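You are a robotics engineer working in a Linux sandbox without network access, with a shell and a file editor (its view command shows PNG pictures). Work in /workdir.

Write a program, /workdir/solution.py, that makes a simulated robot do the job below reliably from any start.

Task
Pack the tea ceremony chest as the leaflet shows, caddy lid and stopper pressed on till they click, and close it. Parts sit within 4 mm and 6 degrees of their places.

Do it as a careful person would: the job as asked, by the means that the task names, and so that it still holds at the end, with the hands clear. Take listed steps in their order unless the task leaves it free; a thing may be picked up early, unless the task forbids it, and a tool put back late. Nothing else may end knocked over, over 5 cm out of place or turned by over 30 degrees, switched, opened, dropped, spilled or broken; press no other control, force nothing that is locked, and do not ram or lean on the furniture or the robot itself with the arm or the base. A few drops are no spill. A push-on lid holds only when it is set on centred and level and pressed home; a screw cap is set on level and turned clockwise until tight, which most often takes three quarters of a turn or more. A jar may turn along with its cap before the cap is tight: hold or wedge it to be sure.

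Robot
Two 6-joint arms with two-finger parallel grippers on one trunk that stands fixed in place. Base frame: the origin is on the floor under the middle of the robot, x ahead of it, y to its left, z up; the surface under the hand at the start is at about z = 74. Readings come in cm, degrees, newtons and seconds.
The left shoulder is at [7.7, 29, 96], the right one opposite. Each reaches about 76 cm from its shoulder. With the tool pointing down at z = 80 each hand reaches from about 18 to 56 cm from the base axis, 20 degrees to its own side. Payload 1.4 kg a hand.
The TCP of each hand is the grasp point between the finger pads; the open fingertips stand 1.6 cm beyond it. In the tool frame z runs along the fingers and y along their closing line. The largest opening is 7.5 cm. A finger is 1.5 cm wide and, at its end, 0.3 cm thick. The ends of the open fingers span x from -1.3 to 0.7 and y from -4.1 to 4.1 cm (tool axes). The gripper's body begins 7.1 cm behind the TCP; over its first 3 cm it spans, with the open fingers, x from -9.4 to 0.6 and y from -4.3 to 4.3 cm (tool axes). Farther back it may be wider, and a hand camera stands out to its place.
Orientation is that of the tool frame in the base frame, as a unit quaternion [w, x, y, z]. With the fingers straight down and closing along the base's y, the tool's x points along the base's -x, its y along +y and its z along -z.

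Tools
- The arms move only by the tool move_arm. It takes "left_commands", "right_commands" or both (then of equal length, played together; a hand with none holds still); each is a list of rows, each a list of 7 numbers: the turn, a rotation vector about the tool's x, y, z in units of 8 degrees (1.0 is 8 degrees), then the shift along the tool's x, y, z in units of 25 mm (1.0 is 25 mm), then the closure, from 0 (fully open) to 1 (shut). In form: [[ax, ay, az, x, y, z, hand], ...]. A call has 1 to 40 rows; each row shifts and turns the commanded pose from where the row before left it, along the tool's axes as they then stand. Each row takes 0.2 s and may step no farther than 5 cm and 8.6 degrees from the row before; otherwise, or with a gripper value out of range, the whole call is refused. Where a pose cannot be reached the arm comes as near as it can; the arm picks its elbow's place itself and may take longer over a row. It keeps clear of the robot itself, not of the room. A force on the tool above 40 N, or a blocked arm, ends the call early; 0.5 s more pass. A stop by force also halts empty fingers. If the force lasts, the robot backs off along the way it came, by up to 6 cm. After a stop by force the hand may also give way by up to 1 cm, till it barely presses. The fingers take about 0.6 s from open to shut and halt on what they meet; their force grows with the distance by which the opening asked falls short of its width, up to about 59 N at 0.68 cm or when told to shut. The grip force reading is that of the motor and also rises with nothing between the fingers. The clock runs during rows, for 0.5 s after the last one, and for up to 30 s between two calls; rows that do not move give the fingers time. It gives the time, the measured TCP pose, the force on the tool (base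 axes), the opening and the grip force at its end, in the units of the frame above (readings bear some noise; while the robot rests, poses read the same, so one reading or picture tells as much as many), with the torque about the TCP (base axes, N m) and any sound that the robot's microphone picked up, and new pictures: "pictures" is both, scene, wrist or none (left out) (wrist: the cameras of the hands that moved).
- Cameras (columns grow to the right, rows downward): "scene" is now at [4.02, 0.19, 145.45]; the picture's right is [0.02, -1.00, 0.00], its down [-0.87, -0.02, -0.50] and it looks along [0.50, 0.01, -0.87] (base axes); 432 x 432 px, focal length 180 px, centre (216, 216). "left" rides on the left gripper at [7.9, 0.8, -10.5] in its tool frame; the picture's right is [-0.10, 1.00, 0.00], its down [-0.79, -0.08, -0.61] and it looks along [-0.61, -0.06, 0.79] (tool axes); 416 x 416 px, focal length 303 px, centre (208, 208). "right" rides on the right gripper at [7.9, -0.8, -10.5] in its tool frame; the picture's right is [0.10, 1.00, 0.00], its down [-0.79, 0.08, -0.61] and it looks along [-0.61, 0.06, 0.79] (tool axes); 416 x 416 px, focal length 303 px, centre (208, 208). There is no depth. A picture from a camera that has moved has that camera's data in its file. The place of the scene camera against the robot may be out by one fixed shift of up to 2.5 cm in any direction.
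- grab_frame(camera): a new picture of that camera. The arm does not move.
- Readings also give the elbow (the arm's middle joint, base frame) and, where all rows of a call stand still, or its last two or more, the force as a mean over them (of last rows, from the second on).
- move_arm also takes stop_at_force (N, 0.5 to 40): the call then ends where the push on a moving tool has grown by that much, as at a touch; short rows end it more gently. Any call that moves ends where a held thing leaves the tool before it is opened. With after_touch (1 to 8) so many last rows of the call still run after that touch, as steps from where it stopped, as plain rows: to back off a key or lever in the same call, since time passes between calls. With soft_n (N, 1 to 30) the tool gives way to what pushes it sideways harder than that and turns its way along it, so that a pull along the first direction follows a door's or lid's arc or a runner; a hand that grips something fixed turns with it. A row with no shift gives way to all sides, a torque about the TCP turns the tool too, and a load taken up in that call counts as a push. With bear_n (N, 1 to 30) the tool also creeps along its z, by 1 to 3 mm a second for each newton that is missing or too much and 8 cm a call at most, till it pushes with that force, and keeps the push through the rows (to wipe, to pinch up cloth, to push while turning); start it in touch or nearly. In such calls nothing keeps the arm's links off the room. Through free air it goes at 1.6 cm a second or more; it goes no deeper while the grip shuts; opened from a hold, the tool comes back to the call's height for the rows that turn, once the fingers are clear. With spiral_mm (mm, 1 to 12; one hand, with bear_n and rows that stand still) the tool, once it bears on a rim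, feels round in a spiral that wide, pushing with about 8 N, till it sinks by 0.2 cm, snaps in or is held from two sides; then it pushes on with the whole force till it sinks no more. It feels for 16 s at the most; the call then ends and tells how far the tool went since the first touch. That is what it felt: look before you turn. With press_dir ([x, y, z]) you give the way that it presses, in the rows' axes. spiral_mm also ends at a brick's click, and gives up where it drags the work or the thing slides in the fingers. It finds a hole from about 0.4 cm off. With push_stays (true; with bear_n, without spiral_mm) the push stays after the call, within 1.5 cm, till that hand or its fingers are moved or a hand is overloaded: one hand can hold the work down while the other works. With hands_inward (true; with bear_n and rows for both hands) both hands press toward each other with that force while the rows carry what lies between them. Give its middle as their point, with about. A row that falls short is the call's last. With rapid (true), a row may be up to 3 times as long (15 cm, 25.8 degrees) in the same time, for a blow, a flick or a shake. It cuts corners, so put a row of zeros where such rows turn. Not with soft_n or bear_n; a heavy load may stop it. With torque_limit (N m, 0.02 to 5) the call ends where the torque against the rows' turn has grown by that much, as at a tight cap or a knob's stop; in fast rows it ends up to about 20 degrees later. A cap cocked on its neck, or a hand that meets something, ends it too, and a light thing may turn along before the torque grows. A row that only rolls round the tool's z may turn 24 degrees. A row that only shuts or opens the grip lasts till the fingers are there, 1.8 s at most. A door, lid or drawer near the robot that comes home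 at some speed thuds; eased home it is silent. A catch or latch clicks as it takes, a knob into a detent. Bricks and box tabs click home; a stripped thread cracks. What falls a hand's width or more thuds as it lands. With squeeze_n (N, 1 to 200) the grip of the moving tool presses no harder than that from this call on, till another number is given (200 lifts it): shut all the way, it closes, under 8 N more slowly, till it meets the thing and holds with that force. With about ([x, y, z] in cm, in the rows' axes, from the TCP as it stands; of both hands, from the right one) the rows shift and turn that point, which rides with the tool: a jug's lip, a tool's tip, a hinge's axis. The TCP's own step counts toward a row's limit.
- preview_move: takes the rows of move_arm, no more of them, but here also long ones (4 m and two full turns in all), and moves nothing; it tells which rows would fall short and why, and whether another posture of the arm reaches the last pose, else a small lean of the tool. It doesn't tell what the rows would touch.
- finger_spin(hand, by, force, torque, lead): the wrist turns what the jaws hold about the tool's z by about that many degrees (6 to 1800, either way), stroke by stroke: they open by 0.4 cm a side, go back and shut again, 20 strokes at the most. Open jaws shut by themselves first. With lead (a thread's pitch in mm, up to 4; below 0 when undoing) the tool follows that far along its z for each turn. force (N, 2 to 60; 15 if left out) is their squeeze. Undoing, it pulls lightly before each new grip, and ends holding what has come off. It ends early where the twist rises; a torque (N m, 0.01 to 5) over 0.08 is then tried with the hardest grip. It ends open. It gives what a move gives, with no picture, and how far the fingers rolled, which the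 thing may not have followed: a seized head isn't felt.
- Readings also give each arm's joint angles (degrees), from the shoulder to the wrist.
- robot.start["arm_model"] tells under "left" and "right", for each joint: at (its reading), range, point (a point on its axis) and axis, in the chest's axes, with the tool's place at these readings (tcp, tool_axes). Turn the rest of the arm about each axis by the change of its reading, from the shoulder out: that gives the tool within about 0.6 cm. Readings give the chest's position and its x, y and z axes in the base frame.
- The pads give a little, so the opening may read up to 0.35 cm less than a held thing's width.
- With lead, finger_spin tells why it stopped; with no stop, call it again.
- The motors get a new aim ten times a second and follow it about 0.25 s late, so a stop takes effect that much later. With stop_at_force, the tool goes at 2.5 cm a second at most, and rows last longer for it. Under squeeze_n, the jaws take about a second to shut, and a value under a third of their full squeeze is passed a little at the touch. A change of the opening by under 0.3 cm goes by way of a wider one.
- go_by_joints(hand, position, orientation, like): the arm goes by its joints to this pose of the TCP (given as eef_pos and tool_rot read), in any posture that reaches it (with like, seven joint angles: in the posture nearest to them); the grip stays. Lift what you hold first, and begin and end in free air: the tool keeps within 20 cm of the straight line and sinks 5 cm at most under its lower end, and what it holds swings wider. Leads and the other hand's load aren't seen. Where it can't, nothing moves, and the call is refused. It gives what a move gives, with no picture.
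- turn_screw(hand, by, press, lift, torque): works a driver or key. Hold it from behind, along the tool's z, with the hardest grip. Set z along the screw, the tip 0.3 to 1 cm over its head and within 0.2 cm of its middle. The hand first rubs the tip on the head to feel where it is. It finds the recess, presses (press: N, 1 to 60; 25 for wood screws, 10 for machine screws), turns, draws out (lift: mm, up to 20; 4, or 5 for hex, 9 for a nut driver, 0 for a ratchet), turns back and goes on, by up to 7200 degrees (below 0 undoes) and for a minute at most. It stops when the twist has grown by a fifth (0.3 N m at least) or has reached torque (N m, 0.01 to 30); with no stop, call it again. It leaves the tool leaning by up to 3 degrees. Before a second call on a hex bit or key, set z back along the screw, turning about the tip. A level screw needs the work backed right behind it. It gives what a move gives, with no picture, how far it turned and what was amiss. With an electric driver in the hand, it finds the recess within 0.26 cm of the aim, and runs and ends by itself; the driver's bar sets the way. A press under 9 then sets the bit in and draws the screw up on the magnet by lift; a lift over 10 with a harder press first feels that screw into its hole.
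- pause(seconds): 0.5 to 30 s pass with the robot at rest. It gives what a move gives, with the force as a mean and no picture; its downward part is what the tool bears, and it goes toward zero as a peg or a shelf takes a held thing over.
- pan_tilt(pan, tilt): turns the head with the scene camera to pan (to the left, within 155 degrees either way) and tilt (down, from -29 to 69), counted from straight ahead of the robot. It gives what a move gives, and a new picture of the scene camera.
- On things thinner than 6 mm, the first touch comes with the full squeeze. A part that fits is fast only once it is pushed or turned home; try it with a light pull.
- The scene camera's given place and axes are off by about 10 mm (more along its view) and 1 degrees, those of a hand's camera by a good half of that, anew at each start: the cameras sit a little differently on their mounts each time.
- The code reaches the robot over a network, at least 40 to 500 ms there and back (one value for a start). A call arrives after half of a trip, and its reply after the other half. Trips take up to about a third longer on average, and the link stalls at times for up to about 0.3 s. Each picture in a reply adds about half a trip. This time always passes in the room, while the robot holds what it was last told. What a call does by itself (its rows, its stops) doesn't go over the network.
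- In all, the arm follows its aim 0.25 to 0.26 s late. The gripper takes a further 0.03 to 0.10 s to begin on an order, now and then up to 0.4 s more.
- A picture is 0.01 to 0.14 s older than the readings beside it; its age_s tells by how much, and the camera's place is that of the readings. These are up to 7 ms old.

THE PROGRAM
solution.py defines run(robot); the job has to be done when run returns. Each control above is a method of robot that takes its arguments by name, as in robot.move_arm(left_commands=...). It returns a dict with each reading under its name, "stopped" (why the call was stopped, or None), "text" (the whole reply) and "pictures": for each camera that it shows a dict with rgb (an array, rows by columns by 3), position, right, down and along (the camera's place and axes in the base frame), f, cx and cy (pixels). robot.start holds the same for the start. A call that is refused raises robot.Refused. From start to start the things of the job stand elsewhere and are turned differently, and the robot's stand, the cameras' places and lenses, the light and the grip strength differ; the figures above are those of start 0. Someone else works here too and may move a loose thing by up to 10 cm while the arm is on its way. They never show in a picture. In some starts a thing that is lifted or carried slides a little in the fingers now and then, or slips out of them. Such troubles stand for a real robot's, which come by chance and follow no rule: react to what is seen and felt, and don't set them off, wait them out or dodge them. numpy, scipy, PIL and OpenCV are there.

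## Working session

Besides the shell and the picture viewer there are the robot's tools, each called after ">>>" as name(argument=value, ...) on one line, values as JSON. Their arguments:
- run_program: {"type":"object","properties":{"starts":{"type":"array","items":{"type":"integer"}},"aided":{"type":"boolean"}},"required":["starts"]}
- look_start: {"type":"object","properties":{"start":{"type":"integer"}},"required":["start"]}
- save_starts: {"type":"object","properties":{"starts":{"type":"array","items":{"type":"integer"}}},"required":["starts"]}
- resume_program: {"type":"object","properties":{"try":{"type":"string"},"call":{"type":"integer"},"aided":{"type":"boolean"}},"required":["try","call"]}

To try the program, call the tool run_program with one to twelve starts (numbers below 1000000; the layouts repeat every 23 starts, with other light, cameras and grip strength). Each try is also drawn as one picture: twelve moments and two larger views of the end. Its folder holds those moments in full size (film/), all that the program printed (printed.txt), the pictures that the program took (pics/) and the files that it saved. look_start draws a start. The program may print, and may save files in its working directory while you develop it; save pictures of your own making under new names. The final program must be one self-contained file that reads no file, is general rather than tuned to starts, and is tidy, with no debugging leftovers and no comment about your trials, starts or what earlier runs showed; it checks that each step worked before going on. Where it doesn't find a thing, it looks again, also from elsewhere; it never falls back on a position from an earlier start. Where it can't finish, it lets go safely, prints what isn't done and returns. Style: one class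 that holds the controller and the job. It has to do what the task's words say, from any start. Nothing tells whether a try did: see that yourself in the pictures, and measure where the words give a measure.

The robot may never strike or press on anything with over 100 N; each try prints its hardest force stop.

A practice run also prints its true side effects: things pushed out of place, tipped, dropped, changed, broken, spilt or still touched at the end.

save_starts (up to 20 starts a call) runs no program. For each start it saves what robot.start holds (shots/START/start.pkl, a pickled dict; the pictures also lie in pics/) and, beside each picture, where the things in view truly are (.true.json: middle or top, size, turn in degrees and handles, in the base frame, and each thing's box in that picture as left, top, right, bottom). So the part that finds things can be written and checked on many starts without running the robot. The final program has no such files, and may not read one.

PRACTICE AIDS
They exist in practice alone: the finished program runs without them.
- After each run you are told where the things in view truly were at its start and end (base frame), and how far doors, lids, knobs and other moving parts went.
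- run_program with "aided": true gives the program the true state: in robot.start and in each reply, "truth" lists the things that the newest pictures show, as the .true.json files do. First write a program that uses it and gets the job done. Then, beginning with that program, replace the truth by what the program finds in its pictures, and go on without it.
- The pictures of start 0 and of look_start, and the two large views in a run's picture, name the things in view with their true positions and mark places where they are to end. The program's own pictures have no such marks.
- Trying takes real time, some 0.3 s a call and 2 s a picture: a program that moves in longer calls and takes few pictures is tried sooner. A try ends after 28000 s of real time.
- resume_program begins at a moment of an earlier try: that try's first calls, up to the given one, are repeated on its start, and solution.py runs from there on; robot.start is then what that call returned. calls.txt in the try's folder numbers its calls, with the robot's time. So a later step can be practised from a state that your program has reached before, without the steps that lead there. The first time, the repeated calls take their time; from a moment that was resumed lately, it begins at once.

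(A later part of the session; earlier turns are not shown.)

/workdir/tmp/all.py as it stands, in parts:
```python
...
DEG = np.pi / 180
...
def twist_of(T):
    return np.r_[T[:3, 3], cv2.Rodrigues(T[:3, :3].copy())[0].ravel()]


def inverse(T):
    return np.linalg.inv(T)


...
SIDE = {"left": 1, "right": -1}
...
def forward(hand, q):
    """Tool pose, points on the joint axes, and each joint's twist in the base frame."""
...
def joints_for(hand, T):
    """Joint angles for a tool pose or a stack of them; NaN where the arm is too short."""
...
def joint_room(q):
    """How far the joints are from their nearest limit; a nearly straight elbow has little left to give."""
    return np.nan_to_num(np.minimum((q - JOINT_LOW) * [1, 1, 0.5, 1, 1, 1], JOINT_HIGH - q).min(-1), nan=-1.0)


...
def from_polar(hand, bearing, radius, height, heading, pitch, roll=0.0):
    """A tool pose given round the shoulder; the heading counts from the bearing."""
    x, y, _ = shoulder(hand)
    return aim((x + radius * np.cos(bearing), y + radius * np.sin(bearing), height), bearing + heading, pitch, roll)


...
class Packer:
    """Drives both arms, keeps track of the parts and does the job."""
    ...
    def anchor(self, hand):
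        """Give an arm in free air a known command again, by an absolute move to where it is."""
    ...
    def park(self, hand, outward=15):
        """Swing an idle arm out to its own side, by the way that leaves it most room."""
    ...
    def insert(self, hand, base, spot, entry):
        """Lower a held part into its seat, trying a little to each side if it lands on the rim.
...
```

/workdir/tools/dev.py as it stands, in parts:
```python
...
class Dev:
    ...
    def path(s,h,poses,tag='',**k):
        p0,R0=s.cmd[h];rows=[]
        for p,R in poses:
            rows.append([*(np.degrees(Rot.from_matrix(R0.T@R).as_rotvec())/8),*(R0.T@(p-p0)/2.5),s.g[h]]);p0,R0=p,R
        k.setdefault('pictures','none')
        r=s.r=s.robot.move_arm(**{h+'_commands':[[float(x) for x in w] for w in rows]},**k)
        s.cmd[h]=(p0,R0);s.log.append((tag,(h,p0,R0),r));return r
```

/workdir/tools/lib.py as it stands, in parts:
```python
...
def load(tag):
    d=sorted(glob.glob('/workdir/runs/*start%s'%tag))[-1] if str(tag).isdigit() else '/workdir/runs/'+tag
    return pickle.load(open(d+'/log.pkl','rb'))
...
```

```bash
cd /workdir; cat src/i_handle.py src/y_job.py src/z_dev.py tmp/x.py
```

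```text
    # -------------------------------------------------------------------------- handling

    def widest(self, name, tool, width):
        """The widest useful opening with which the fingers have room round a part."""
        for opening in np.minimum(width + np.array([2.4, 1.7, 1.2, SLACK]), WIDE):
            points = apply(tool, hand_balls(opening)[:-len(HAND_BALLS), :3])
            if all(distance(other, T, points).min() > 0.3 for other, T in self.parts(name, "board").items()):
                break
        return opening

    def lift(self, hand, height):
        """Go straight up, by so much or as far as the arm can."""
        ends = [shifted(self.at(hand), rise * UP) for rise in np.arange(0.5, height + 0.3, 0.5)]
        able = np.cumprod([joint_room(self.motor_joints(hand, T)) > DEG for T in ends]).sum()
        if able:
            self.line(hand, ends[able - 1], free=False)

    def pick(self, name, plan):
        """Take hold of a part as planned.  False if it turns out to lie elsewhere."""
        hand, planned = plan.hand, self.at(name)
        tool, rise = planned @ plan.tool, rise_for(name, planned, self.parts(name))
        self.arms[hand].opening = self.widest(name, tool, plan.width)
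        self.travel(hand, shifted(tool, rise * UP))
        for height in (1.6, 0):
            self.shake(name, 0.05)
            if self.confirm(name, self.look(hand)) is False:
                self.lose(name, "is not where it was")
            off, angle = misfit(name, self.at(name), planned)
            goal = shifted(self.at(name) @ plan.tool, height * way_out(tool))
            if off > 0.7 or angle > 10 * DEG or joint_room(self.motor_joints(hand, goal)) < DEG:
                self.lift(hand, tool[2, 3] + rise - self.at(hand)[2, 3])
                return False
            self.line(hand, goal)
        self.settle(hand, self.at(name) @ plan.tool, PAD, (0.08, 0.04, DEG, DEG), 4)
        self.set_opening(hand, 0)
        width = self.state.opening[hand]
        if not max(plan.width - 0.7, 0.05) < width < plan.width + 0.5:
            self.set_opening(hand, max(width, plan.width) + SLACK)
            self.lose(name, "was missed by the fingers")
        error = twist_of(inverse(self.at(hand)) @ self.at(name) @ plan.tool)
        self.put(name, self.at(hand) @ nudge(error * [1, 0, 1, 0, 1, 0]) @ inverse(plan.tool), hand)
        self.shake(name, 0.22)
        if name == "bowl":
            self.loosen(name, 0.05, 7 * DEG, self.at(hand) @ pose(PAD))
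        self.arms[hand].width, self.arms[hand].sliding = width, plan.sliding
        return True

    def let_go(self, hand, carrier):
        """Open the fingers round the part that they hold and draw them off it."""
        name = self.held(hand)
        self.relax(hand)
        self.attach(name, carrier)
        self.set_opening(hand, self.widest(name, self.at(hand), self.state.opening[hand] + 0.2))
        if abs(self.at(hand)[2, 1]) > 0.3:
            self.line(hand, shifted(self.at(hand), 2.5 * way_out(self.at(hand))), speed=0.2, free=False)
        self.lift(hand, max(4.5, rise_for(name, self.at(name), self.parts(name)) - 1))
        self.shake(name, 0.2)

    def set_down(self, hand, base, spot):
        """Bring a held part to a spot in the frame of another.  False if the present grip doesn't allow it."""
        name = self.held(hand)
        entry = 0 if base in ("board", "bowl") else PLACES[name][2]
        for _ in range(3):
            parts = self.parts(name)
            rise = rise_for(name, self.at(base) @ spot, parts)
            prices = self.prices(hand, self.tool_for(name, base, spot @ symmetries(name)),
                                 self.arms[hand].width + SLACK, rise, parts, -0.15)
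            if np.isinf(prices.min()):
                return False
            spot = spot @ symmetries(name)[prices.argmin()]
            planned = self.tool_for(name, base, spot)
            self.travel(hand, shifted(planned, rise * UP))
            if base != "board":
                self.witness(hand, [shifted(planned, height * UP) for height in (entry + 0.3, -0.5, rise / 2)])
            self.shake(name, 0.12)
            self.look_again(name, base)
            if norm(apply(self.tool_for(name, base, spot), PAD) - apply(planned, PAD)) < 0.7:
                break
        self.line(hand, *(self.tool_for(name, base, spot, height) for height in (rise - 0.7, entry + 0.7)))
        self.look_again(name, base)
        if base == "board":
            self.line(hand, self.tool_for(name, base, spot, -0.15), speed=0.2, free=False)
        else:
            self.insert(hand, base, spot, entry)
        self.let_go(hand, "board" if base == "board" else self.box)
        return True

    def tool_for(self, name, base, spot, height=0.0):
        """The tool pose that has a held part so high over a spot in the frame of another."""
        return shifted(self.at(base) @ spot @ inverse(self.nodes[name].local), height * UP)

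    def look_again(self, name, base):
        """See anew how a part lies in its hand, and where the one is that it goes into."""
        hand = self.nodes[name].parent
        views = self.look(hand) if base == "board" else self.look(OTHER[hand], hand)
        if base != "board" and self.confirm(self.box, views) is False:
            self.lose(self.box, "is not where it was")
        for other in [name] if base in ("board", self.box) else [base, name]:
            self.confirm(other, views)

    def witness(self, hand, tools):
        """Bring the other hand's camera to watch this hand's part at the first of some poses, clear of them all."""
        name = self.held(hand)
        points = apply(tools[0] @ self.nodes[name].local, PARTS[name].points[::6])
        self.watch(OTHER[hand], points, name, eyes=[apply(tools[0], self.nodes[hand + " camera"].local[:3, 3])],
                   others=[self.reach(hand, tool) for tool in tools])

    def insert(self, hand, base, spot, entry):
        """Lower a held part into its seat, trying a little to each side if it lands on the rim.

        The part passes the rim by the shoulder alone, so that the other joints' friction cannot lead it astray.
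        """
        name = self.held(hand)
        foot = UP * PARTS[name].high[2] * (spot[2, 2] < 0)
        tolerances = (0.03, 0.15, DEG, 3 * DEG) if PARTS[name].round else (0.03, 0.15, 0.6 * DEG, 0.25 * DEG)
        for aside in DITHER:
            point = apply(self.nodes[name].local, foot)
            swing = self.levers(hand, point)[:3, 1]
            slant = swing / swing[2]
            for _ in range(3):
                hover = shifted(self.tool_for(name, base, spot, entry), aside + 0.35 * slant)
                self.settle(hand, hover, point, tolerances, 8, slant)
                self.look_again(name, base)
                miss = apply(self.at(name) - self.at(base) @ spot, foot) - entry * UP - aside
                if norm(miss - miss[2] * slant) < 0.06:
                    break
            tool = self.tool_for(name, base, spot)
            drop = np.eye(6)[1] * (tool[2, 3] + entry - 0.2 - self.at(hand)[2, 3]) / swing[2]
            self.follow({hand: [self.state.q[hand] + share * drop for share in (0.3, 0.65, 1)]}, False)
            self.mark("dipped", hand, tool)
            for depth in (0.75, 1.1) if entry else ():
                self.line(hand, shifted(tool, (entry - depth) * UP), speed=0.2, free=False)
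                self.mark("lowered", hand, tool)
                if self.at(hand)[2, 3] < tool[2, 3] + entry - 0.3:
                    break
            if self.at(hand)[2, 3] < tool[2, 3] + entry - 0.3 or not entry or name in CLICKING:
                break
            self.lift(hand, 0.7)
        else:
            raise RuntimeError("the %s does not go into its seat" % name)
        if self.at(hand)[2, 3] > tool[2, 3] + 0.1:
            self.line(hand, shifted(tool, -0.15 * UP), speed=0.2, free=False)
            self.mark("home", hand, tool)
        if name in CLICKING:
            self.press(hand, name, 14)

    def clicked(self, name):
        return self.clicks > CLICKING.index(name)

    def press(self, hand, name, most):
        """Press straight down on a part, harder and harder, till it clicks or so many newtons are reached."""
        q, per_newton = self.state.q[hand], -0.01 * self.levers(hand, PAD)[2] / STIFFNESS
        for force in np.arange(3.5, most + 1, 3.5):
            if not self.clicked(name):
                self.send({hand: list(np.linspace(self.arms[hand].command, q + force * per_newton, 4)[1:])})
                self.mark("press %d" % force, hand, self.at(name))

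    def press_on(self, name):
        """Press a lid or stopper that sits on its place home with the shut fingertips."""
        top = apply(self.at(name), UP * PARTS[name].high[2])
        tools = np.array([aim(top, heading * DEG, pitch * DEG) @ pose(-TIP) for heading in range(0, 360, 15) for pitch in (0, 10, 20)])
        prices = np.array([self.prices(hand, tools, 0, 6, self.parts(name)) for hand in SIDE])
        side, way = np.unravel_index(prices.argmin(), prices.shape)
        hand, tool = list(SIDE)[side], inverse(self.at(name)) @ tools[way]
        self.arms[hand].opening = 0.1
        self.travel(hand, shifted(tools[way], 6 * UP))
        for height in (1.5, 0.3):
            self.confirm(name, self.look(hand))
            self.line(hand, shifted(self.at(name) @ tool, height * UP))
        self.settle(hand, shifted(self.at(name) @ tool, 0.3 * UP), TIP, (0.06, 0.15, 2 * DEG, 3 * DEG), 4)
        self.line(hand, shifted(self.at(name) @ tool, -0.15 * UP), speed=0.2, free=False)
        self.press(hand, name, 25)
        self.relax(hand)
        self.lift(hand, 6)
        return self.sits(name) and self.clicked(name)

    def mark(self, what, hand, tool):
        pass

    def move(self, name, base, spots):
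        """Take a part one move nearer to one of some spots in the frame of another.  True once it is there."""
        plan = self.plan(name, [self.at(base) @ spot for spot in spots])
        if plan is None:
            if name != "tier" or self.draw_near(name):
                self.rake(name)
            return False
        if not self.pick(name, plan):
            return False
        self.lift(plan.hand, rise_for(name, self.at(name), self.parts(name)))
        self.confirm(name, self.look(plan.hand))
        base = base if plan.last else "board"
        if self.set_down(plan.hand, base, spots[plan.number] if plan.last else inverse(self.at(base)) @ plan.target):
            if base == "board":
                self.see_resting(name, plan.hand, self.at(name) @ inverse(plan.target) @ plan.rest)
            return plan.last
        self.set_aside(plan.hand)
        return False

    def see_resting(self, name, hand, T):
        """See how a part has come to rest that a hand has just left at about this pose."""
        tipped = misfit(name, self.at(name), T)[1] > 10 * DEG
        self.rest(name, T)
        if tipped or not self.confirm(name, self.look(hand)):
            self.search(name)

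    def set_aside(self, hand):
        """Set a held part down on any free spot."""
        name = self.held(hand)
        for T, _ in stages(name, self.at(name), self.parts(name), self.reserved):
            if self.set_down(hand, "board", inverse(self.at("board")) @ T):
                return
        raise RuntimeError("there is no room to set the %s down" % name)

    def rake(self, name):
        """Draw a part that is too far off to grip nearer, with the shut fingers laid over it."""
        points, parts = apply(self.at(name), PARTS[name].points), self.parts(name)
        middle = points.mean(0)
        hand = min(SIDE, key=lambda hand: norm(middle - shoulder(hand)))
        bearing, radius = to_polar(hand, pose(middle))[:2]
        out = yawed(bearing)[:3, 0]
        edge = np.r_[middle[:2], points[:, 2].max() - 0.55] + out * ((points - middle) @ out).max()
        beyond = np.repeat([1.2, 0.6, 0, -0.8, -1.6], 12)
        turns = [pose(turn=np.cross(out, UP) * lean * DEG) @ aim((0, 0, 0), bearing + heading * DEG, pitch * DEG)
                 for lean in (45, 50, 55) for heading in (-90, 90) for pitch in (5, 15)] * 5
        tools = np.array([placed(turn, edge + far * out) @ pose((0, 0, -1.55)) for turn, far in zip(turns, beyond)])
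        prices = self.prices(hand, tools, 0, 4, parts) - 3 * beyond
        if radius < 58 or np.isinf(prices.min()):
            self.lose(name, "lies where no grip brings it to its place")
        tool = tools[prices.argmin()]
        way = 0.5 * np.cumprod([clearance(points - far * out + 0.5 * UP, parts).min() > 0.3
                                for far in np.arange(1, 9, 0.5)]).sum()
        self.arms[hand].opening = 0
        self.travel(hand, shifted(tool, 4 * UP))
        self.confirm(name, self.look(hand))
        tool = shifted(tool, np.clip(apply(self.at(name), PARTS[name].points).mean(0) - middle, -1, 1) - 0.3 * UP)
        self.line(hand, tool, shifted(tool, -way * out), speed=0.2, free=False)
        self.lift(hand, 6)
        self.search(name)

    # ------------------------------------------------------------------------------- job

    def persist(self, name, step, tries=14):
        """Repeat a step on a part till it reports success, putting things right after each mishap."""
        troubled = False
        for _ in range(tries):
            try:
                if troubled:
                    self.recover()
                troubled = False
                if name in self.missing:
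                    self.search(name)
                if step(name):
                    return
            except (RuntimeError, self.robot.Refused) as trouble:
                print("Trying again:", trouble)
                troubled = True
        raise RuntimeError("the %s could not be brought to its place" % name)

    def recover(self):
        """Leave both hands empty and clear of the parts, and find the chest if it is not where it was."""
        for hand, arm in self.arms.items():
            if self.held(hand) and arm.sliding:
                self.let_go(hand, "board")
            self.lift(hand, TABLE + 15 + 5 * bool(self.held(hand)) - self.at(hand)[2, 3])
        if self.box in self.missing:
            self.search(self.box)
        for hand in SIDE:
            if self.held(hand):
                self.set_aside(hand)

    def clear_away(self, name):
        """Move a part out of the chest's way."""
        if sample(free_map({}, self.reserved), map_pixels(apply(self.at(name), PARTS[name].points))).min() > 0.7:
            return True
        spots = [inverse(self.at("board")) @ T for T, _ in stages(name, np.eye(4), self.parts(name), self.reserved)]
        return self.move(name, "board", spots)

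    def draw_near(self, name):
        """Slide an open box by its wall towards the spot where the hands reach it best.  True if it is there."""
        start, (target, within) = self.at(name), WORK_SPOTS[name]
        room, outline = free_map(self.parts(name, *self.contents(name)), []), PARTS[name].points

        def cost(T):
            return max(norm(T[:2, 3] - target) - within, 0) + 0.1 * norm((T - start)[:2, 3])

        def free(T):
            return sample(room, map_pixels(np.linspace(apply(start, outline), apply(T, outline), 8)[2:])).min() > 1

        yaw = yaw_of(self.at("board") if name == "chest" else start)
        goals = [yawed(yaw, (*(start[:2, 3] + (x, y)), TABLE + 1)) for x in range(-24, 11) for y in range(-14, 15)]
        goal = next(filter(free, sorted(goals, key=cost)), start)
        if cost(start) < max(cost(goal) + 1.2, 3):
            return True
        plan = self.plan(name, [goal], sliding=True)
        if plan is None:
            self.lose(name, "cannot be gripped by its wall")
        if self.pick(name, plan):
            tool = goal @ inverse(self.nodes[name].local)
            self.line(plan.hand, placed(tool, np.r_[tool[:2, 3], self.at(plan.hand)[2, 3]]), speed=0.25, free=False)
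            self.let_go(plan.hand, "board")
            if not self.confirm(name, self.look(plan.hand)):
                self.lose(name, "is not where it was left")
        return False

    def place(self, name):
        """What a part goes into, and its pose there.

        In the bowl, which has some play in its ring, that is halfway between the middles of the two.
        Once it has clicked on, the cap carries the caddy.
        """
        base, at, _ = PLACES[name]
        if name == "cap" and self.clicked(name):
            base, at = "bowl", np.add(at, PLACES["caddy"][1])
        if base == "bowl":
            at = at + apply(inverse(self.at(base)) @ self.at("chest"), np.array(PLACES[base][1])) * (0.5, 0.5, 0)
        return base, pose(at)

    def sits(self, name):
        """Look whether a part is at its place.  In the bowl nothing guides it, so a few tries go into centring it."""
        if misfit(name, self.at(name), self.at(PLACES[name][0]) @ pose(PLACES[name][1]))[0] > 1.5:
            return False
        self.shake(self.box, 0.05)
        views = self.look(*SIDE)
        if self.confirm(self.box, views) is False:
            self.lose(self.box, "is not where it was")
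        if not self.confirm(name, views):
            self.search(name)
        base, spot = self.place(name)
        shape, error = PARTS[name], inverse(self.at(base) @ spot) @ self.at(name)
        limit = min(0.11 + 0.04 * self.landings[name] + 0.08 * (name == "cap"), 0.32) if base == "bowl" else 0.36
        return (norm(apply(error, shape.middle)[:2]) < limit and misfit(name, error, np.eye(4))[1] < 5 * DEG
                and apply(error, shape.points)[:, 2].max() < shape.points[:, 2].max() + 0.28)

    def pack(self, name):
        """Take a part a step towards its place in the chest.  True once it is seen, or heard, to sit there."""
        if name == "stopper" and self.clicked(name):
            return True
        if self.sits(name):
            if name not in CLICKING or self.clicked(name):
                return True
            if self.press_on(name):
                return False
        if self.box == "chest" and norm(self.at("chest")[:2, 3] - self.chest_left_at) > 3:
            if not self.draw_near("chest"):
                return False
            self.chest_left_at = self.at("chest")[:2, 3]
        base, spot = self.place(name)
        self.landings[name] += self.move(name, base, [spot])
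        return False

    def work(self):
        self.survey()
        outline = apply(self.at("chest"), PARTS["chest"].points)
        self.reserved = [np.vstack([outline, outline + (WORK_SPOTS["chest"][0][0] - self.at("chest")[0, 3], 0, 0)])]
        for name in list(PLACES)[::-1]:
            self.persist(name, self.clear_away)
        for name in PLACES:
            self.persist(name, self.pack)
            self.done.append(name)
            if name == "tier":
                self.attach("tier", "board")
                self.rest("tier", self.at("tier"))
                self.attach("chest", "tier")
                self.box = "tier"
        for hand in sorted(SIDE, key=lambda hand: self.state.q[hand][0]):
            self.park(hand)


def run(robot):
    Packer(robot).work()


import pickle as _pk, time as _time, traceback as _tb
np.set_printoptions(precision=2, suppress=True, linewidth=170)
_SH={'tea chest':'chest','matcha bowl':'bowl','purple pad':'pad','red caddy':'caddy','black tube':'tube','bamboo whisk':'whisk','blue sweets jar':'jar','pink holder':'holder','linen roll':'linen','upper tier':'tier','scoop case':'case','folded hand fan':'fan','chest lid':'lid','caddy lid':'cap','straw stopper':'stopper','green work board':'board'}
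_D = Record(notes=[], truth={}, log=[], clock=0, fits=[], snaps={}, P=None, last={})
def _say(*a): _D.notes.append('%d %.0fs ' % (len(_D.log) - 1, _D.clock) + ' '.join(map(str, a)))
class _Rec:
    def __init__(s, robot):
        s._r = robot; s.start = robot.start; s.Refused = robot.Refused; _D.log.append(('start', {}, robot.start))
    def __getattr__(s, n):
        def f(**k):
            try: r = getattr(s._r, n)(**k)
            except Exception as e: _D.log.append((n, k, {'refused': str(e)})); _say('   REFUSED', n, str(e)[:200]); raise
            _D.log.append((n, k, r)); _D.clock = r.get('clock', _D.clock)
            if 'clock' in r and 'left_eef_pos' in r: _D.last = r
            for t in r.get('truth') or []:
                if t['name'] in _SH: _D.truth[_SH[t['name']]] = t
            odd = {a: b for a, b in r.items() if not a.startswith(('left', 'right', 'chest', 'head ')) and a not in ('text', 'clock', 'pictures', 'truth') and b or 'reach' in a}
            if odd and n == 'move_arm': _say('   ODD', str(odd)[:300])
            return r
        return f
def _wrap(name, after=None, before=None):
    f = getattr(Packer, name)
    def g(s, *a, **k):
        n = len(_D.log)
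        if before: before(s, *a, **k)
        try: r = f(s, *a, **k)
        except RuntimeError as e:
            if not getattr(e, 'said', 0): _say('   ERR', name, e); e.said = 1
            raise
        if after: after(s, r, len(_D.log) - n, *a, **k)
        return r
    setattr(Packer, name, g)
_fit = fit
def fit(*a):
    r = _fit(*a); _D.fits.append('%s%.0f/%d' % (a[4][0].hand[0], 100 * r.match, r.count) if r else '-'); return r
def _rel(s, n):
    if n not in PLACES: return ''
    b, at = PLACES[n][:2]; E = pose(-np.array(at)) @ inverse(placed(s.at('chest'), s.at(b)[:3, 3])) @ s.at(n); m = apply(E, PARTS[n].middle)
    o = 'bel %s t%.1f' % (np.r_[m[:2], E[2, 3]], tilt_of(E) / DEG); T = _D.truth
    if not PARTS[n].round: o += ' y%.1f' % (yaw_of(E) / DEG)
    if n in T and b in T and 'chest' in T:
        d = yawed(-(T['chest']['yaw'] + 90) * DEG)[:3, :3] @ np.r_[np.subtract(T[n]['centre'], T[b]['centre'])[:2], T[n]['foot_top_z'][0] - T[b]['foot_top_z'][0]] - at
        o += ' TRUE %s t%d' % (d, T[n]['tilt']) + ('' if PARTS[n].round else ' y%d' % (T[n]['yaw'] - T['chest']['yaw']))
    return o
def _snap(s): _D.snaps[len(_D.log) - 1] = _pk.dumps({k: v for k, v in vars(s).items() if k != 'robot'})
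def _mark(s, what, hand, tool):
    n = s.held(hand)
    _say('  @' + what, 'tool', s.at(hand)[:3, 3] - tool[:3, 3], 'F', _D.last[hand + '_wrist_force'], _rel(s, n) if n and norm((s.at(n) - s.at('chest'))[:2, 3]) < 10 else '')
Packer.mark = _mark
_wrap('confirm', lambda s, r, c, n, v: (_say('    see', n, r, *_D.fits[:-len(v)] or _D.fits, _rel(s, n) if norm((s.at(n) - s.at('chest'))[:2, 3]) < 10 else ''), _snap(s)), lambda *a: _D.fits.clear())
_wrap('settle', lambda s, r, c, h, g, p, *a: _say('    settle', c, apply(s.at(h), np.array(p)) - apply(g, np.array(p))))
_wrap('pick', lambda s, r, c, n, p: _say('  picked', n, r, 'w %.2f' % s.state.opening[p.hand]),
      lambda s, n, p: _say(' pick', n, p.hand, 'h%.1f p%.0f' % (apply(p.tool, PAD)[2], np.arctan2(-p.tool[2, 0], -p.tool[2, 2]) / DEG), 'last' if p.last else 'stage', 'at', s.at(n)[:3, 3], 't%.0f' % (tilt_of(s.at(n)) / DEG), 'TRUE', *[_D.truth.get(n, {}).get(k) for k in ('centre', 'tilt')]))
_wrap('sits', lambda s, r, c, n: c and _say(' SITS', n, r, _rel(s, n)))
_wrap('search', lambda s, r, c, n: _say(' searched', n, c, s.at(n)[:3, 3], 'TRUE', _D.truth.get(n, {}).get('centre')))
_wrap('candidates', lambda s, r, c, n, *a: _say('   cand', n, *['%.2f %s t%.0f' % (f.score, f.pose[:3, 3].round(1), tilt_of(f.pose) / DEG) for f in r[:3]]))
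_wrap('watch', lambda s, r, c, h, *a, **k: r or _say('   NOWATCH', h))
_wrap('persist', None, lambda s, n, step, *a: (step.__name__ != 'pack' or _say('==', n, step.__name__), _snap(s)))
for _n in ('set_down', 'move', 'draw_near', 'recover'): _wrap(_n)
_wrap('park', None, lambda s, h, *a: _say('    park', h, *a))
_wrap('rake', None, lambda s, n: _say(' rake', n))
_run = run
def run(robot):
    t = _time.time()
    try: _run(_Rec(robot))
    except Exception: print(_tb.format_exc()[-160:]); _say(_tb.format_exc()[-900:])
    finally:
        _pk.dump(_D.log, open('log.pkl', 'wb')); _pk.dump(_D.snaps, open('snaps.pkl', 'wb')); open('notes.txt', 'w').write('\n'.join(_D.notes) + '\n')
        print('calls', len(_D.log), 'real %.0f cpu %.0f' % (_time.time() - t, _time.process_time()))
def _stop(self, name, step, tries=3, _p=Packer.persist):
    if _D.clock > 2000: raise KeyError('time')
    return _p(self, name, step, 8)
Packer.persist = _stop
```

```bash
cd /workdir; cat src/c_colour.py src/c_where.py
```

```text
# Ranges of log red/green, log blue/green and log brightness, once the board has BOARD_COLOUR.
BOARD_COLOUR = np.array([103.0, 124.0, 109.0])
COLOURS = {
    "green": [(-0.35, -0.09), (-0.30, 0.02), (3.0, 5.2)],
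    "wood": [(-0.03, 0.35), (-0.65, -0.03), (3.2, 9.0)],
    "celadon": [(-0.13, -0.02), (-0.26, 0.02), (4.1, 9.0)],
    "purple": [(0.12, 0.70), (0.22, 1.20), (2.5, 9.0)],
    "blue": [(-0.70, -0.02), (0.12, 1.20), (2.5, 9.0)],
    "tea": [(-0.50, -0.05), (-1.50, -0.45), (3.0, 9.0)],
    "red": [(0.55, 3.00), (-0.30, 0.08), (2.5, 9.0)],
    "orange": [(0.40, 1.00), (-1.80, -0.26), (3.0, 9.0)],
    "brown": [(0.14, 0.48), (-0.42, -0.07), (2.8, 5.0)],
    "pink": [(0.14, 0.75), (-0.10, 0.18), (3.0, 9.0)],
    "black": [(-0.40, 0.35), (-0.35, 0.35), (0.0, 3.6)],
    "grey": [(-0.12, 0.15), (-0.25, 0.25), (3.4, 4.5)],
    "straw": [(0.00, 0.50), (-1.20, -0.36), (3.4, 9.0)],
    "white": [(-0.06, 0.07), (-0.07, 0.12), (4.3, 9.0)],
}


def likeness(rgb, colours):
    """How well pixels agree with any of some named colours, in 0..1."""
    r, g, b = np.moveaxis(np.log(rgb + 8, dtype=np.float32), -1, 0)
    measures = (r - g, 0.04), (b - g, 0.04), ((r + g + b) / 3, 0.5)
    margins = [np.min([np.minimum(value - low, high - value) / soft
                       for (value, soft), (low, high) in zip(measures, COLOURS[colour])], 0) for colour in colours]
    return np.minimum(np.clip(np.add(margins, 0.5), 0, 1).sum(0), 1)


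def white_balance(views):
    """Gains that give the green board its standard colour in one camera's views."""
    rgb = np.vstack([flatten(view, view.rgb, TABLE)[flatten(view, view.clear, TABLE) > 0.9] for view in views])
    r, g, b = np.log(rgb + 8).T
    green = (r + b - 2 * g < -0.22) & (r - g < -0.03) & (b - g > -0.35) & (g > 4)
    return BOARD_COLOUR / np.median(rgb[green], 0) if green.sum() > 200 else np.ones(3)


# The map of the table on which parts are searched: rows run along x and columns along y.
MAP_CORNER = np.array([16.0, -78.0])
MAP_CELL = 0.3
MAP_SHAPE = (216, 512)
MAP_POINTS = MAP_CORNER + MAP_CELL * np.moveaxis(np.indices(MAP_SHAPE), 0, -1)

# A fit with this score needs no second look.
SURE = 0.56


def flatten(view, image, height):
    """An image of a view, laid out on the map as if all it shows were at one height."""
    x, y, z, origin = inverse(view.pose)[:3].T
    plane = np.c_[MAP_CELL * y, MAP_CELL * x, origin + MAP_CORNER[0] * x + MAP_CORNER[1] * y + height * z]
    lens = np.array([[view.focal, 0, view.centre[0]], [0, view.focal, view.centre[1]], [0, 0, 1]])
    flat = cv2.warpPerspective(image, lens @ plane, MAP_SHAPE[::-1], flags=cv2.INTER_LINEAR | cv2.WARP_INVERSE_MAP)
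    rows, columns = np.ogrid[:MAP_SHAPE[0], :MAP_SHAPE[1]]
    flat[plane[2, 0] * columns + plane[2, 1] * rows + plane[2, 2] < 3] = 0
    return flat


def blurred(image, size):
    return cv2.GaussianBlur(image, (0, 0), size / MAP_CELL)


def summits(score, count, apart):
    """The highest cells of a map that lie some way apart."""
    tops = np.argwhere((score == cv2.dilate(score, np.ones((int(2 * apart / MAP_CELL),) * 2))) & (score > 0))
    return [tuple(cell) for cell in sorted(tops, key=lambda cell: -score[tuple(cell)])[:count]]


def rectangle_guesses(name, views, images, height):
    """Poses at which the straight edges of some images, laid out at a height, frame a part."""
    total, seen = 0, 0.7
    for view, image in zip(views, images):
        flat = np.atleast_3d(flatten(view, image, height))
        clear = cv2.erode(flatten(view, view.clear, height), np.ones((3, 3)))
        dx, dy = np.gradient(flat, axis=(0, 1))
        doubled = ((dx + 1j * dy) ** 2).sum(-1)
        total, seen = total + clear * doubled / (abs(doubled) + 300), seen + clear
    field = total / seen
    scores, yaws = [], np.arange(-90, 90, 3) * DEG
    half = PARTS[name].high[:2] / MAP_CELL
    span = np.arange(-int(norm(half)) - 4, int(norm(half)) + 5)
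    for yaw in yaws:
        local = (span[:, None] + 1j * span) * np.exp(-1j * yaw)
        x, y = abs(local.real) - half[0], abs(local.imag) - half[1]
        frame = np.sign(x - y) * np.exp(-0.5 * (np.maximum(x, y) / (0.03 * half[1])) ** 2)
        scores.append(cv2.filter2D((field * np.exp(-2j * yaw)).real.astype(np.float32), -1, frame.astype(np.float32),
                                   borderType=cv2.BORDER_CONSTANT))
    best = np.argmax(scores, 0)
    return [yawed(yaws[best[cell]], np.r_[MAP_CORNER + np.array(cell) * MAP_CELL, height])
            for cell in summits(np.max(scores, 0), 4, 1.0)]


def unexplained(view, known):
    """Where a view shows neither the robot nor a known part."""
    free = np.ones_like(view.clear)
    for name, T in known.items():
        for body in PARTS[name].solids[name == "board":]:
            fill_hull(free, view, apply(T, body.edges[::3, :3]), 0)
    return view.clear * cv2.erode(free, np.ones((5, 5)))


def colour_spots(name, views, known, wanted):
    """Points that look like a part in all views, each with the heading of its patch's long side."""
    shape, layers = PARTS[name], []
    masks = [unexplained(view, known) for view in views]
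    images = [np.dstack([mask * likeness(view.rgb * view.gains, shape.colours), mask])
              for view, mask in zip(views, masks)]
    heights = TABLE + np.array([0.9, 1.9, 3.0, 4.5, 6.0, 8.0, 11.0])
    for height in heights:
        like, seen = np.moveaxis(sum(flatten(view, image, height) for view, image in zip(views, images)), -1, 0)
        near, far = (blurred(like, size) / (blurred(seen, size) + 0.8) for size in (0.4 * shape.high[0], 1.5 * shape.high[0] + 1))
        layers.append((near - far) * wanted * (1 if height < TABLE + 1 + shape.high[2] else 0.6))
    score, spots = np.max(layers, 0), []
    for cell in summits(score, 5, 2.0):
        level = np.argmax([layer[cell] for layer in layers])
        patches = cv2.connectedComponents((layers[level] > 0.4 * score[cell]).astype(np.uint8))[1]
        patch = np.argwhere(patches == patches[cell]).astype(np.float32)
        middle, sides, angle = cv2.minAreaRect(patch)
        if score[cell] > 0.03:
            spots.append((np.r_[MAP_CORNER + np.array(middle) * MAP_CELL, heights[level]],
                          (angle + 90 * (sides[0] > sides[1])) * DEG))
    return spots


def about_middle(name, middle, turn):
    """The pose of a part that has its middle at a point and is turned like another pose."""
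    return placed(turn, middle - turn[:3, :3] @ PARTS[name].middle)


def turned_over(name, T, turn):
    """A part's pose after a turn about its middle, given in its own axes."""
    return T @ pose(PARTS[name].middle, turn) @ pose(-PARTS[name].middle)


def in_sight(points, view, known):
    return ((sample(view.clear, project(view, points)) > 0.99) & ~hidden(points, view.pose[:3, 3], known)
            & ((points - view.pose[:3, 3]) @ view.pose[:3, 2] > 2))


def colour_shares(name, T, views, known):
    """How much of a part at a pose has its colours in the views, how much of its patches, and of its surroundings."""
    shape, like, seen = PARTS[name], np.array([0.0, 2.0, 0.0]), np.array([1e-6, 2.0, 1e-6])
    for view in views:
        lines, sight = trace(shape.solids[0].edges, T, view, {name: T}), unit(view.pose[:3, 3] - apply(T, shape.middle))
        probes = [(2, (lines.pixels + 6 * lines.normal)[lines.outline], shape.colours)]
        for k, local, colours in [(0, 0.8 * (shape.points - shape.middle) + shape.middle, shape.colours)] + [
                (1, piece.points, piece.colours) for piece in shape.patches if sight @ T[:3, :3] @ piece.normal > 0.4]:
            points = apply(T, local)
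            probes.append((k, project(view, points[in_sight(points, view, known)]), colours))
        for k, pixels, colours in probes:
            like[k] += likeness(sample(view.rgb, pixels) * view.gains, colours).sum()
            seen[k] += len(pixels)
    return like / seen


def credit(name, found, views, known):
    """How much speaks for a fit: its edges and colours, that it is in plain sight, and that it rests on something."""
    body, patches, around = colour_shares(name, found.pose, views, known)
    gap = abs(clearance(apply(found.pose, PARTS[name].points), known).min())
    factors = [0.5 + 1.5 * body, 1 if name in MARKS else 0.55 + 0.7 * patches, 1.15 - 0.6 * around,
               0.45 + 0.7 * found.share, 1.2 - 0.5 * gap, 1 if name in REVERSIBLE else 1.8 + found.pose[2, 2]]
    return (found.match + 0.4 * found.detail) * found.count / (found.count + 15) * np.clip(factors, 0.55, 1).prod()


def best_pose(name, guesses, shift, turn, views, known):
    """Fit a resting part from several guesses, and the best of them again."""
    shape, fits = PARTS[name], []
    for keep, narrow in ((5, 1.0), (3, 0.5), (1, 0.25)):
        spread = scatter(shift, turn, pose(shape.middle)) * narrow ** 2
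        fits = [found for found in (fit(name, shape.edges, T, spread, views, known, 2.0) for T in guesses) if found]
        for found in fits:
            found.score = credit(name, found, views, known)
        fits = sorted(fits, key=lambda found: -found.score)[:keep]
        guesses = [found.pose for found in fits]
        if len(guesses) == 5 and shape.round:
            guesses.append(turned_over(name, guesses[0], (np.pi, 0, 0)))
    return fits


def best_views(name, point, views, known):
    """The few views that show the surroundings of a point best."""
    around = point + 0.7 * PARTS[name].high[0] * directions(20) * (1, 1, 0.3)
    worth = [in_sight(around, view, known).mean() / norm(point - view.pose[:3, 3]) for view in views]
    return [views[k] for k in np.argsort(worth)[::-1][:4] if worth[k] > 0.4 * max(worth)]


def tumbled_guesses(name, last, views, known):
    """Poses near a box's last one, level or not, at which its rim lies on edges that no known part explains."""
    rng, (x, y, _) = np.random.default_rng(0), PARTS[name].high
    corners = np.array([[x, y, 0], [-x, y, 0], [-x, -y, 0], [x, -y, 0]])
    rim, fields = np.linspace(corners, np.roll(corners, 1, 0), 8, axis=1).reshape(-1, 3), []
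    for view in views:
        rows, columns = np.gradient(view.rgb, axis=(0, 1))
        doubled, free = ((columns + 1j * rows) ** 2).sum(-1), view.clear.copy()
        for other, T in known.items():
            for pixel in trace(PARTS[other].edges, T, view, known).pixels.round().astype(int):
                cv2.circle(free, pixel.tolist(), 4, 0, -1)
        doubled *= free / (abs(doubled) + 60)
        fields.append(np.dstack([doubled.real, doubled.imag]).astype(np.float32))
    twists = rng.normal(size=(40000, 6)) * [4.5, 4.5, 0, 0.3, 0.3, 0.25] + np.r_[last[:2, 3], np.zeros(4)]
    twists[:, 2] = RIMS[name] + rng.uniform(TABLE, min(last[2, 3] + 2, TABLE + 13), len(twists))
    twists[::3, 2:5] = RIMS[name] + last[2, 3], 0, 0
    for blur, keep in ((7, 1500), (5, 800), (3.5, 400), (2.5, 200), (1.8, 200)):
        poses = np.array([nudge(twist) for twist in twists]) @ yawed(yaw_of(last))
        score = 0
        for view, field in zip(views, fields):
            pixels = project(view, apply(poses, rim)).reshape(-1, 4, 8, 2)
            run = (unit(pixels[:, :, -1] - pixels[:, :, 0]) @ [1, -1j]) ** 2
            found = sample(cv2.GaussianBlur(field, (0, 0), blur), pixels).mean(2) @ [1, 1j]
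            score = score - (found * run).real
        best = np.argsort(-np.sqrt(score.clip(0) + 0.02).sum(1))[:keep]
        twists = np.repeat(twists[best], 12, 0) + rng.normal(size=(12 * keep, 6)) * np.repeat([0.06, 0.008], 3) * blur
    return list(poses[best[[0, 10, 50, 150]]])


def box_fits(name, views, known, last):
    """Fits of a wooden box wherever the views show a level rectangle of its size, and near its last pose."""
    guesses = [T for T in rectangle_guesses(name, views, [view.rgb for view in views], TABLE + 0.7 + RIMS[name])
               if all(norm((T - known[box])[:2, 3]) > 12 for box in RIMS if box in known)]
    if last is not None:
        guesses += tumbled_guesses(name, last, best_views(name, last[:3, 3], views, {}), known)
    return [found for T in guesses for found in best_pose(name, [T @ pose(-UP * RIMS[name])], 0.6, 2 * DEG,
                                                          best_views(name, T[:3, 3], views, known), known)]


def small_fits(name, views, known, wanted):
    """The best fit of a small part at each place where the views show its colours: outside the boxes first."""
    shape, fits = PARTS[name], []
    for masked in (known, {other: T for other, T in known.items() if other not in (*RIMS, "bowl")}):
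        for point, yaw in colour_spots(name, views, masked, wanted):
            column = np.linspace((*point[:2], TABLE + 14), (*point[:2], TABLE), 281)
            foot, some = column[np.argmax(clearance(column, known) < 0.02)], best_views(name, point, views, known)
            middle = np.r_[point[:2], max(foot[2] + min(shape.high[0], shape.middle[2]), point[2] - 1.5)]
            slides = [pose((0, along, 0)) for along in ((0,) if shape.round else (-4.5, -2.2, 0, 2.2, 4.5))]
            turns = ([swung(np.eye(4), UP, axis + 1e-6) for axis in directions(36)] if shape.round
                     else [yawed(yaw) @ pose(turn=(0, roll * DEG, 0)) for roll in (-25, 0, 25)])
            upright = best_pose(name, [yawed(yaw, foot) @ slide for slide in slides],
                                (0.7, 0.7, 0.2), (DEG, DEG, 3 * DEG), some, known)
            leaning = best_pose(name, [about_middle(name, middle, turn) @ slide for turn in turns for slide in slides],
                                0.8, 14 * DEG if shape.round else (4 * DEG, 10 * DEG, 3 * DEG), some, known)
            for found in leaning:
                found.score -= 0.03
            fits += sorted(upright + leaning, key=lambda found: found.score)[-1:]
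            if name in MARKS and upright + leaning:
                fits[-1].pose = right_way_round(name, fits[-1].pose, views, known)
                fits[-1].score += 0.3 * (mark_strength(name, fits[-1].pose, views, known) - 0.6)
            if fits and fits[-1].score > SURE + 0.05:
                break
        if any(found.score > 0.35 for found in fits):
            break
    return fits


def mark_strength(name, T, views, known):
    """How clearly some view shows a part's mark, if the part has this pose."""
    along, art = MARKS[name]
    pattern = cv2.resize(np.array([["#+. ".index(cell) for cell in row] for row in art], np.float32), None, fx=2, fy=2)
    pattern = (pattern - pattern.mean()) / pattern.std() / pattern.size
    x, y = (0.05 * (size / 2 - 0.5 - np.arange(size)) for size in np.add(pattern.shape, (8, 14)))
    points = apply(T, np.stack(np.broadcast_arrays(x[:, None], y + along, PARTS[name].high[2]), -1))
    best = 0.0
    for view in views:
        facing = unit(view.pose[:3, 3] - points[0, 0]) @ T[:3, 2]
        if facing > 0.35 and in_sight(points[::5, ::5].reshape(-1, 3), view, known).all():
            blue = sample(view.rgb, project(view, points))[..., 2].copy()
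            agreement = cv2.matchTemplate(blue, pattern, cv2.TM_CCOEFF_NORMED)
            contrast = abs(cv2.matchTemplate(blue, pattern, cv2.TM_CCORR))
            best = max(best, (agreement * contrast / (contrast + 1.5)).max())
    return best


def right_way_round(name, T, views, known):
    """Among the poses with the same outline, the one that suits a part's mark and patches best."""
    poses = [turned_over(name, T @ yawed(yaw), (0, roll * DEG, 0)) for yaw in (0, np.pi) for roll in (0, 90, 180, 270)]
    return max(poses, key=lambda other: max(mark_strength(name, other, views, known), 0.4) + 0.01 * other[2, 2]
               + colour_shares(name, other, views, known)[1])
```

```bash
cd /workdir; ls; ls tools; ls -d tries/* 2>/dev/null | tail -8; cat tools/n.sh; cat tools/lib.py | head -60
```

```text
__pycache__
old
pics
runs
shots
solution.py
src
start0
tmp
tools
build.sh
cache.py
cal1.py
cal2.py
closeups.py
colours.py
crops.py
dbg_plan.py
dev.py
edgestat.py
ends.py
faces.py
far.py
fing.py
fitfing.py
fitfing2.py
fr.py
fr2.py
grid.py
kin.py
kin0.py
label.py
lagdata.py
layouts.py
leads.py
lib.py
meet.py
meet2.py
meet3.py
mont.py
n.sh
pair.py
patch.py
prof.py
rect.py
rect2.py
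snapview.py
steps.py
stiff.py
stiff2.py
sub.py
t_filter.py
t_find.py
t_hidden.py
t_plan.py
t_shape.py
t_small.py
t_track.py
t_tumble.py
tab.py
#!/bin/sh
# n.sh run [first last]: short notes
awk -v a=${2:-0} -v b=${3:-99999} '$1+0>=a && $1+0<=b' /workdir/runs/$1/notes.txt | grep -v -e " cand " -e clear_away -e "see chest" | sed -E 's/ [0-9]+s +/ /; s/\[ +/[/g; s/ +\]/]/g; s/ +/ /g; s/([ [-])0\.([0-9])/\1.\2/g'
import sys,glob,pickle,time,os
sys.path.insert(0,'/workdir/tools')
os.environ['OMP_NUM_THREADS']='1';os.environ['OPENBLAS_NUM_THREADS']='1'
_s=''.join(open(f).read() for f in sorted(glob.glob('/workdir/src/[a-y]_*.py')));open('/workdir/tmp/all.py','w').write(_s);exec(compile(_s,'/workdir/tmp/all.py','exec'));cv2.setNumThreads(1)
np.set_printoptions(precision=2,suppress=True,linewidth=170)
A=np.array
def overlay(view,traces,s=2,crop=None):
    im=cv2.resize(view.rgb.clip(0,255).astype(np.uint8),None,fx=s,fy=s,interpolation=cv2.INTER_CUBIC)[:,:,::-1].copy()
    for t in traces:
        for u,o in zip(t.pixels,t.outline):
            x,y=np.round((u+.5)*s-.5).astype(int);im[y:y+1+(s>1.5),x:x+1+(s>1.5)]=(255,0,255) if o else (255,255,0)
    return im
def montage(ims,c,f='/workdir/tmp/m.png'):
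    H=max(i.shape[0] for i in ims);W=max(i.shape[1] for i in ims);c=min(c,len(ims));m=np.zeros((H*-(-len(ims)//c),W*c,3),np.uint8)
    for k,i in enumerate(ims): m[k//c*H:k//c*H+i.shape[0],k%c*W:k%c*W+i.shape[1]]=i
    cv2.imwrite(f,m)
def qpose(r,h):
    from scipy.spatial.transform import Rotation as Rot
    w,x,y,z=r[h+'_tool_rot'];return pose(r[h+'_eef_pos'],Rot.from_quat([x,y,z,w]).as_rotvec())
def rawview(pic,T):
    cl=np.pad(np.ones(np.array(pic['rgb'].shape[:2])-6,np.float32),3)
    return Record(rgb=cv2.GaussianBlur(pic['rgb'].astype(np.float32),(0,0),.6),pose=T,focal=pic['f'],centre=A([pic['cx'],pic['cy']])-.5,clear=cl,gains=np.ones(3))

SH={'tea chest':'chest','matcha bowl':'bowl','purple pad':'pad','red caddy':'caddy','black tube':'tube','bamboo whisk':'whisk','blue sweets jar':'jar','pink holder':'holder','linen roll':'linen','upper tier':'tier','scoop case':'case','folded hand fan':'fan','chest lid':'lid','caddy lid':'cap','straw stopper':'stopper','green work board':'board'}
def load(tag):
    d=sorted(glob.glob('/workdir/runs/*start%s'%tag))[-1] if str(tag).isdigit() else '/workdir/runs/'+tag
    return pickle.load(open(d+'/log.pkl','rb'))
def first_truth(l):
    T={}
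    for n,k,r in l[::-1]:
        for t in r.get('truth') or []:
            if t['name'] in SH: T[SH[t['name']]]=t
    return T
def tpose(n,t):
    z=t['foot_top_z'][0];return yawed((t['yaw']+90)*DEG*(not PARTS[n].round),[*t['centre'][:2],z])
```

```bash
cd /workdir; ls runs | tail -12; cat > tmp/q.py <<'E'
import sys;sys.path.insert(0,'tools')
from lib import *
for t in ('021_start2','021_start11','021_start19'):
    l=load(t);c=0
    for i,(n,k,r) in enumerate(l):
        ks=[x for x in r if 'out of reach' in x]
        if ks and c<2:
            c+=1;print(t,i,ks,[r[x] for x in ks],{a:len(b) for a,b in k.items() if 'comm' in a})
E
python tmp/q.py
```

```text
019_start13
019_start19
020_start0
020_start11
020_start13
020_start4
021_start11
021_start19
021_start2
021_start6
021_start8
021_start9
021_start2 565 ['left hand out of reach, approached as far as the arm can'] ["row 15 (row 15: the arm would meet the robot's body; short by 0.7 cm and 1.0 degrees)"] {'left_commands': 19}
021_start2 567 ['left hand out of reach, approached as far as the arm can'] ["row 1 (row 1: the arm would meet the robot's body; short by 0.4 cm and 1.0 degrees)"] {'left_commands': 5}
021_start11 421 ['right hand out of reach, approached as far as the arm can'] ["row 13 (row 13: the arm would meet the robot's body; short by 1.7 cm and 2.0 degrees)"] {'right_commands': 17}
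021_start11 433 ['right hand out of reach, approached as far as the arm can'] ["row 1 (row 1: the arm would meet the robot's body; short by 0.4 cm and 0.0 degrees)"] {'right_commands': 18}
021_start19 310 ['right hand out of reach, approached as far as the arm can'] ["row 4 (row 4: the arm would meet the robot's body; short by 2.0 cm and 1.0 degrees)"] {'right_commands': 21}
```

```bash
cd /workdir; cat > tmp/pv.py <<'E'
def run(robot):
    import pickle
    P = Packer(robot); rng = np.random.default_rng(0); out = []
    for hand in SIDE:
        P.anchor(hand)
        q0 = P.arms[hand].command
        for k in range(6):
            q = np.array([rng.uniform(-30, 40), rng.uniform(-45, -10), rng.uniform(135, 160), rng.uniform(20, 80), 90, 0]) * DEG
            qs = [q0, *np.linspace(q0, q, 11)[1:], *np.linspace(q, q0, 6)[1:]]
            Ts = [forward(hand, a)[0] for a in qs]
            rows = [np.r_[twist_of(inverse(a) @ b)[3:] / (8 * DEG), twist_of(inverse(a) @ b)[:3] / 2.5, 0].tolist() for a, b in zip(Ts, Ts[1:])]
            import time; t = time.time()
            r = robot.preview_move(**{hand + '_commands': rows})
            if k < 2: print(hand, (q / DEG).round(), round(time.time() - t, 1), {a: str(b)[:900] for a, b in r.items() if a == 'text'})
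E
tools/build.sh tmp/pv.py; cat tools/build.sh
```

```text
2197 solution.py
#!/bin/sh
# build.sh [final]
cd /workdir
if [ "$1" = final ]; then cat src/[a-y]_*.py > solution.py; else cat src/[a-y]_*.py $@ src/z_dev.py > solution.py; fi
python -m py_compile solution.py && wc -l solution.py
```

>>> run_program(starts=[0])

```text
start 0: the program ran to its end; ended at 4 s after 14 calls; force stops 0; side effects: none; picture: runs/022_start0/film.png
truly, at the start (base frame, cm): tea chest middle [53.0, 2.0, 79.3], turned -90.0 degrees; matcha bowl middle [50.7, -19.8, 77.8], turned -92.0 degrees; purple pad middle [61.2, -28.2, 75.4], turned -44.0 degrees; red caddy middle [35.5, -21.2, 76.6], turned -111.0 degrees; black tube middle [36.3, -37.4, 76.9], turned 83.0 degrees; bamboo whisk middle [30.2, -30.0, 78.4], turned -21.0 degrees; blue sweets jar middle [27.6, -19.4, 77.5], turned 174.0 degrees; pink holder middle [26.1, 27.4, 76.0], turned -70.0 degrees; linen roll middle [52.1, -37.2, 77.0], turned 94.0 degrees; upper tier middle [53.0, 27.2, 76.6], turned -90.0 degrees; scoop case middle [38.1, 36.6, 75.8], turned 78.0 degrees; folded hand fan middle [33.0, 28.0, 75.8], turned -90.0 degrees; chest lid middle [35.0, 2.0, 76.3], turned -90.0 degrees; caddy lid middle [44.8, -36.5, 75.6], turned 123.0 degrees; straw stopper middle [63.8, -33.7, 75.1], turned -162.0 degrees; green work board middle [44.5, 2.0, 74.9], turned -90.0 degrees
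truly, at the end (base frame, cm): tea chest middle [53.0, 2.0, 79.3], turned -90.0 degrees; matcha bowl middle [50.7, -19.8, 77.8], turned -92.0 degrees; purple pad middle [61.2, -28.2, 75.4], turned -44.0 degrees; red caddy middle [35.5, -21.2, 76.6], turned -111.0 degrees; black tube middle [36.3, -37.4, 76.9], turned 83.0 degrees; bamboo whisk middle [30.2, -30.0, 78.4], turned -21.0 degrees; blue sweets jar middle [27.6, -19.4, 77.5], turned 174.0 degrees; pink holder middle [26.1, 27.4, 76.0], turned -70.0 degrees; linen roll middle [52.1, -37.2, 77.0], turned 94.0 degrees; upper tier middle [53.0, 27.2, 76.6], turned -90.0 degrees; scoop case middle [38.1, 36.6, 75.8], turned 78.0 degrees; folded hand fan middle [33.0, 28.0, 75.8], turned -90.0 degrees; chest lid middle [35.0, 2.0, 76.3], turned -90.0 degrees; caddy lid middle [44.8, -36.5, 75.6], turned 123.0 degrees; straw stopper middle [63.8, -33.7, 75.1], turned -162.0 degrees; green work board middle [44.5, 2.0, 74.9], turned -90.0 degrees
left [ 15. -36. 136.  21.  90.   0.] 0.3 {'text': 'every row is in reach'}
left [ 27. -13. 150.  64.  90.   0.] 0.4 {'text': "left hand would fall short: row 8, 9, 10, 11 (row 8: the arm would meet the robot's body; short by 1.3 cm and 2.0 degrees; another posture of the arm reaches the last pose)"}
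right [ 13. -32. 160.  79.  90.   0.] 0.6 {'text': "right hand would fall short: row 7, 8, 9, 10, 11, 12 (row 7: the arm would meet the robot's body; short by 3.3 cm and 3.0 degrees; another posture of the arm reaches the last pose)"}
right [ 18. -22. 152.  43.  90.   0.] 0.4 {'text': "right hand would fall short: row 8, 9, 10, 15 (row 8: the arm would meet the robot's body; short by 0.8 cm and 1.0 degrees; another posture of the arm reaches the last pose)"}
calls 15 real 7 cpu 0
```

```bash
cd /workdir; cat > tmp/pv.py <<'E'
def run(robot):
    import pickle, time
    P = Packer(robot); rng = np.random.default_rng(int(abs(robot.start['left_eef_pos'][0]) * 1000)); out = []; t0 = time.time()
    for hand in SIDE: P.anchor(hand)
    for hand in SIDE:
        for h in SIDE: P.park(h, 70 if h != hand else 10); P.anchor(h)
        q0 = P.arms[hand].command; t0 = time.time()
        while time.time() - t0 < 330:
            T = from_polar(hand, SIDE[hand] * rng.uniform(-70, 70) * DEG, rng.uniform(8, 30), rng.uniform(75, 108), rng.normal() * 50 * DEG, rng.uniform(-45, 60) * DEG, rng.normal() * 8 * DEG)
            q = joints_for(hand, T)
            if joint_room(q) < DEG: continue
            qs = q0 + np.r_[0, 0.1, np.linspace(0.2, 1, 39)][:, None] * (q - q0)
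            Ts = [forward(hand, a)[0] for a in qs]
            rows = [np.r_[twist_of(inverse(a) @ b)[3:] / (8 * DEG), twist_of(inverse(a) @ b)[:3] / 2.5, 0].tolist() for a, b in zip(Ts, Ts[1:])]
            out.append((hand, qs, robot._r.preview_move(**{hand + '_commands': rows})['text']))
    pickle.dump(out, open('pv.pkl', 'wb')); print(len(out))
E
tools/build.sh tmp/pv.py
```

```text
2199 solution.py
```

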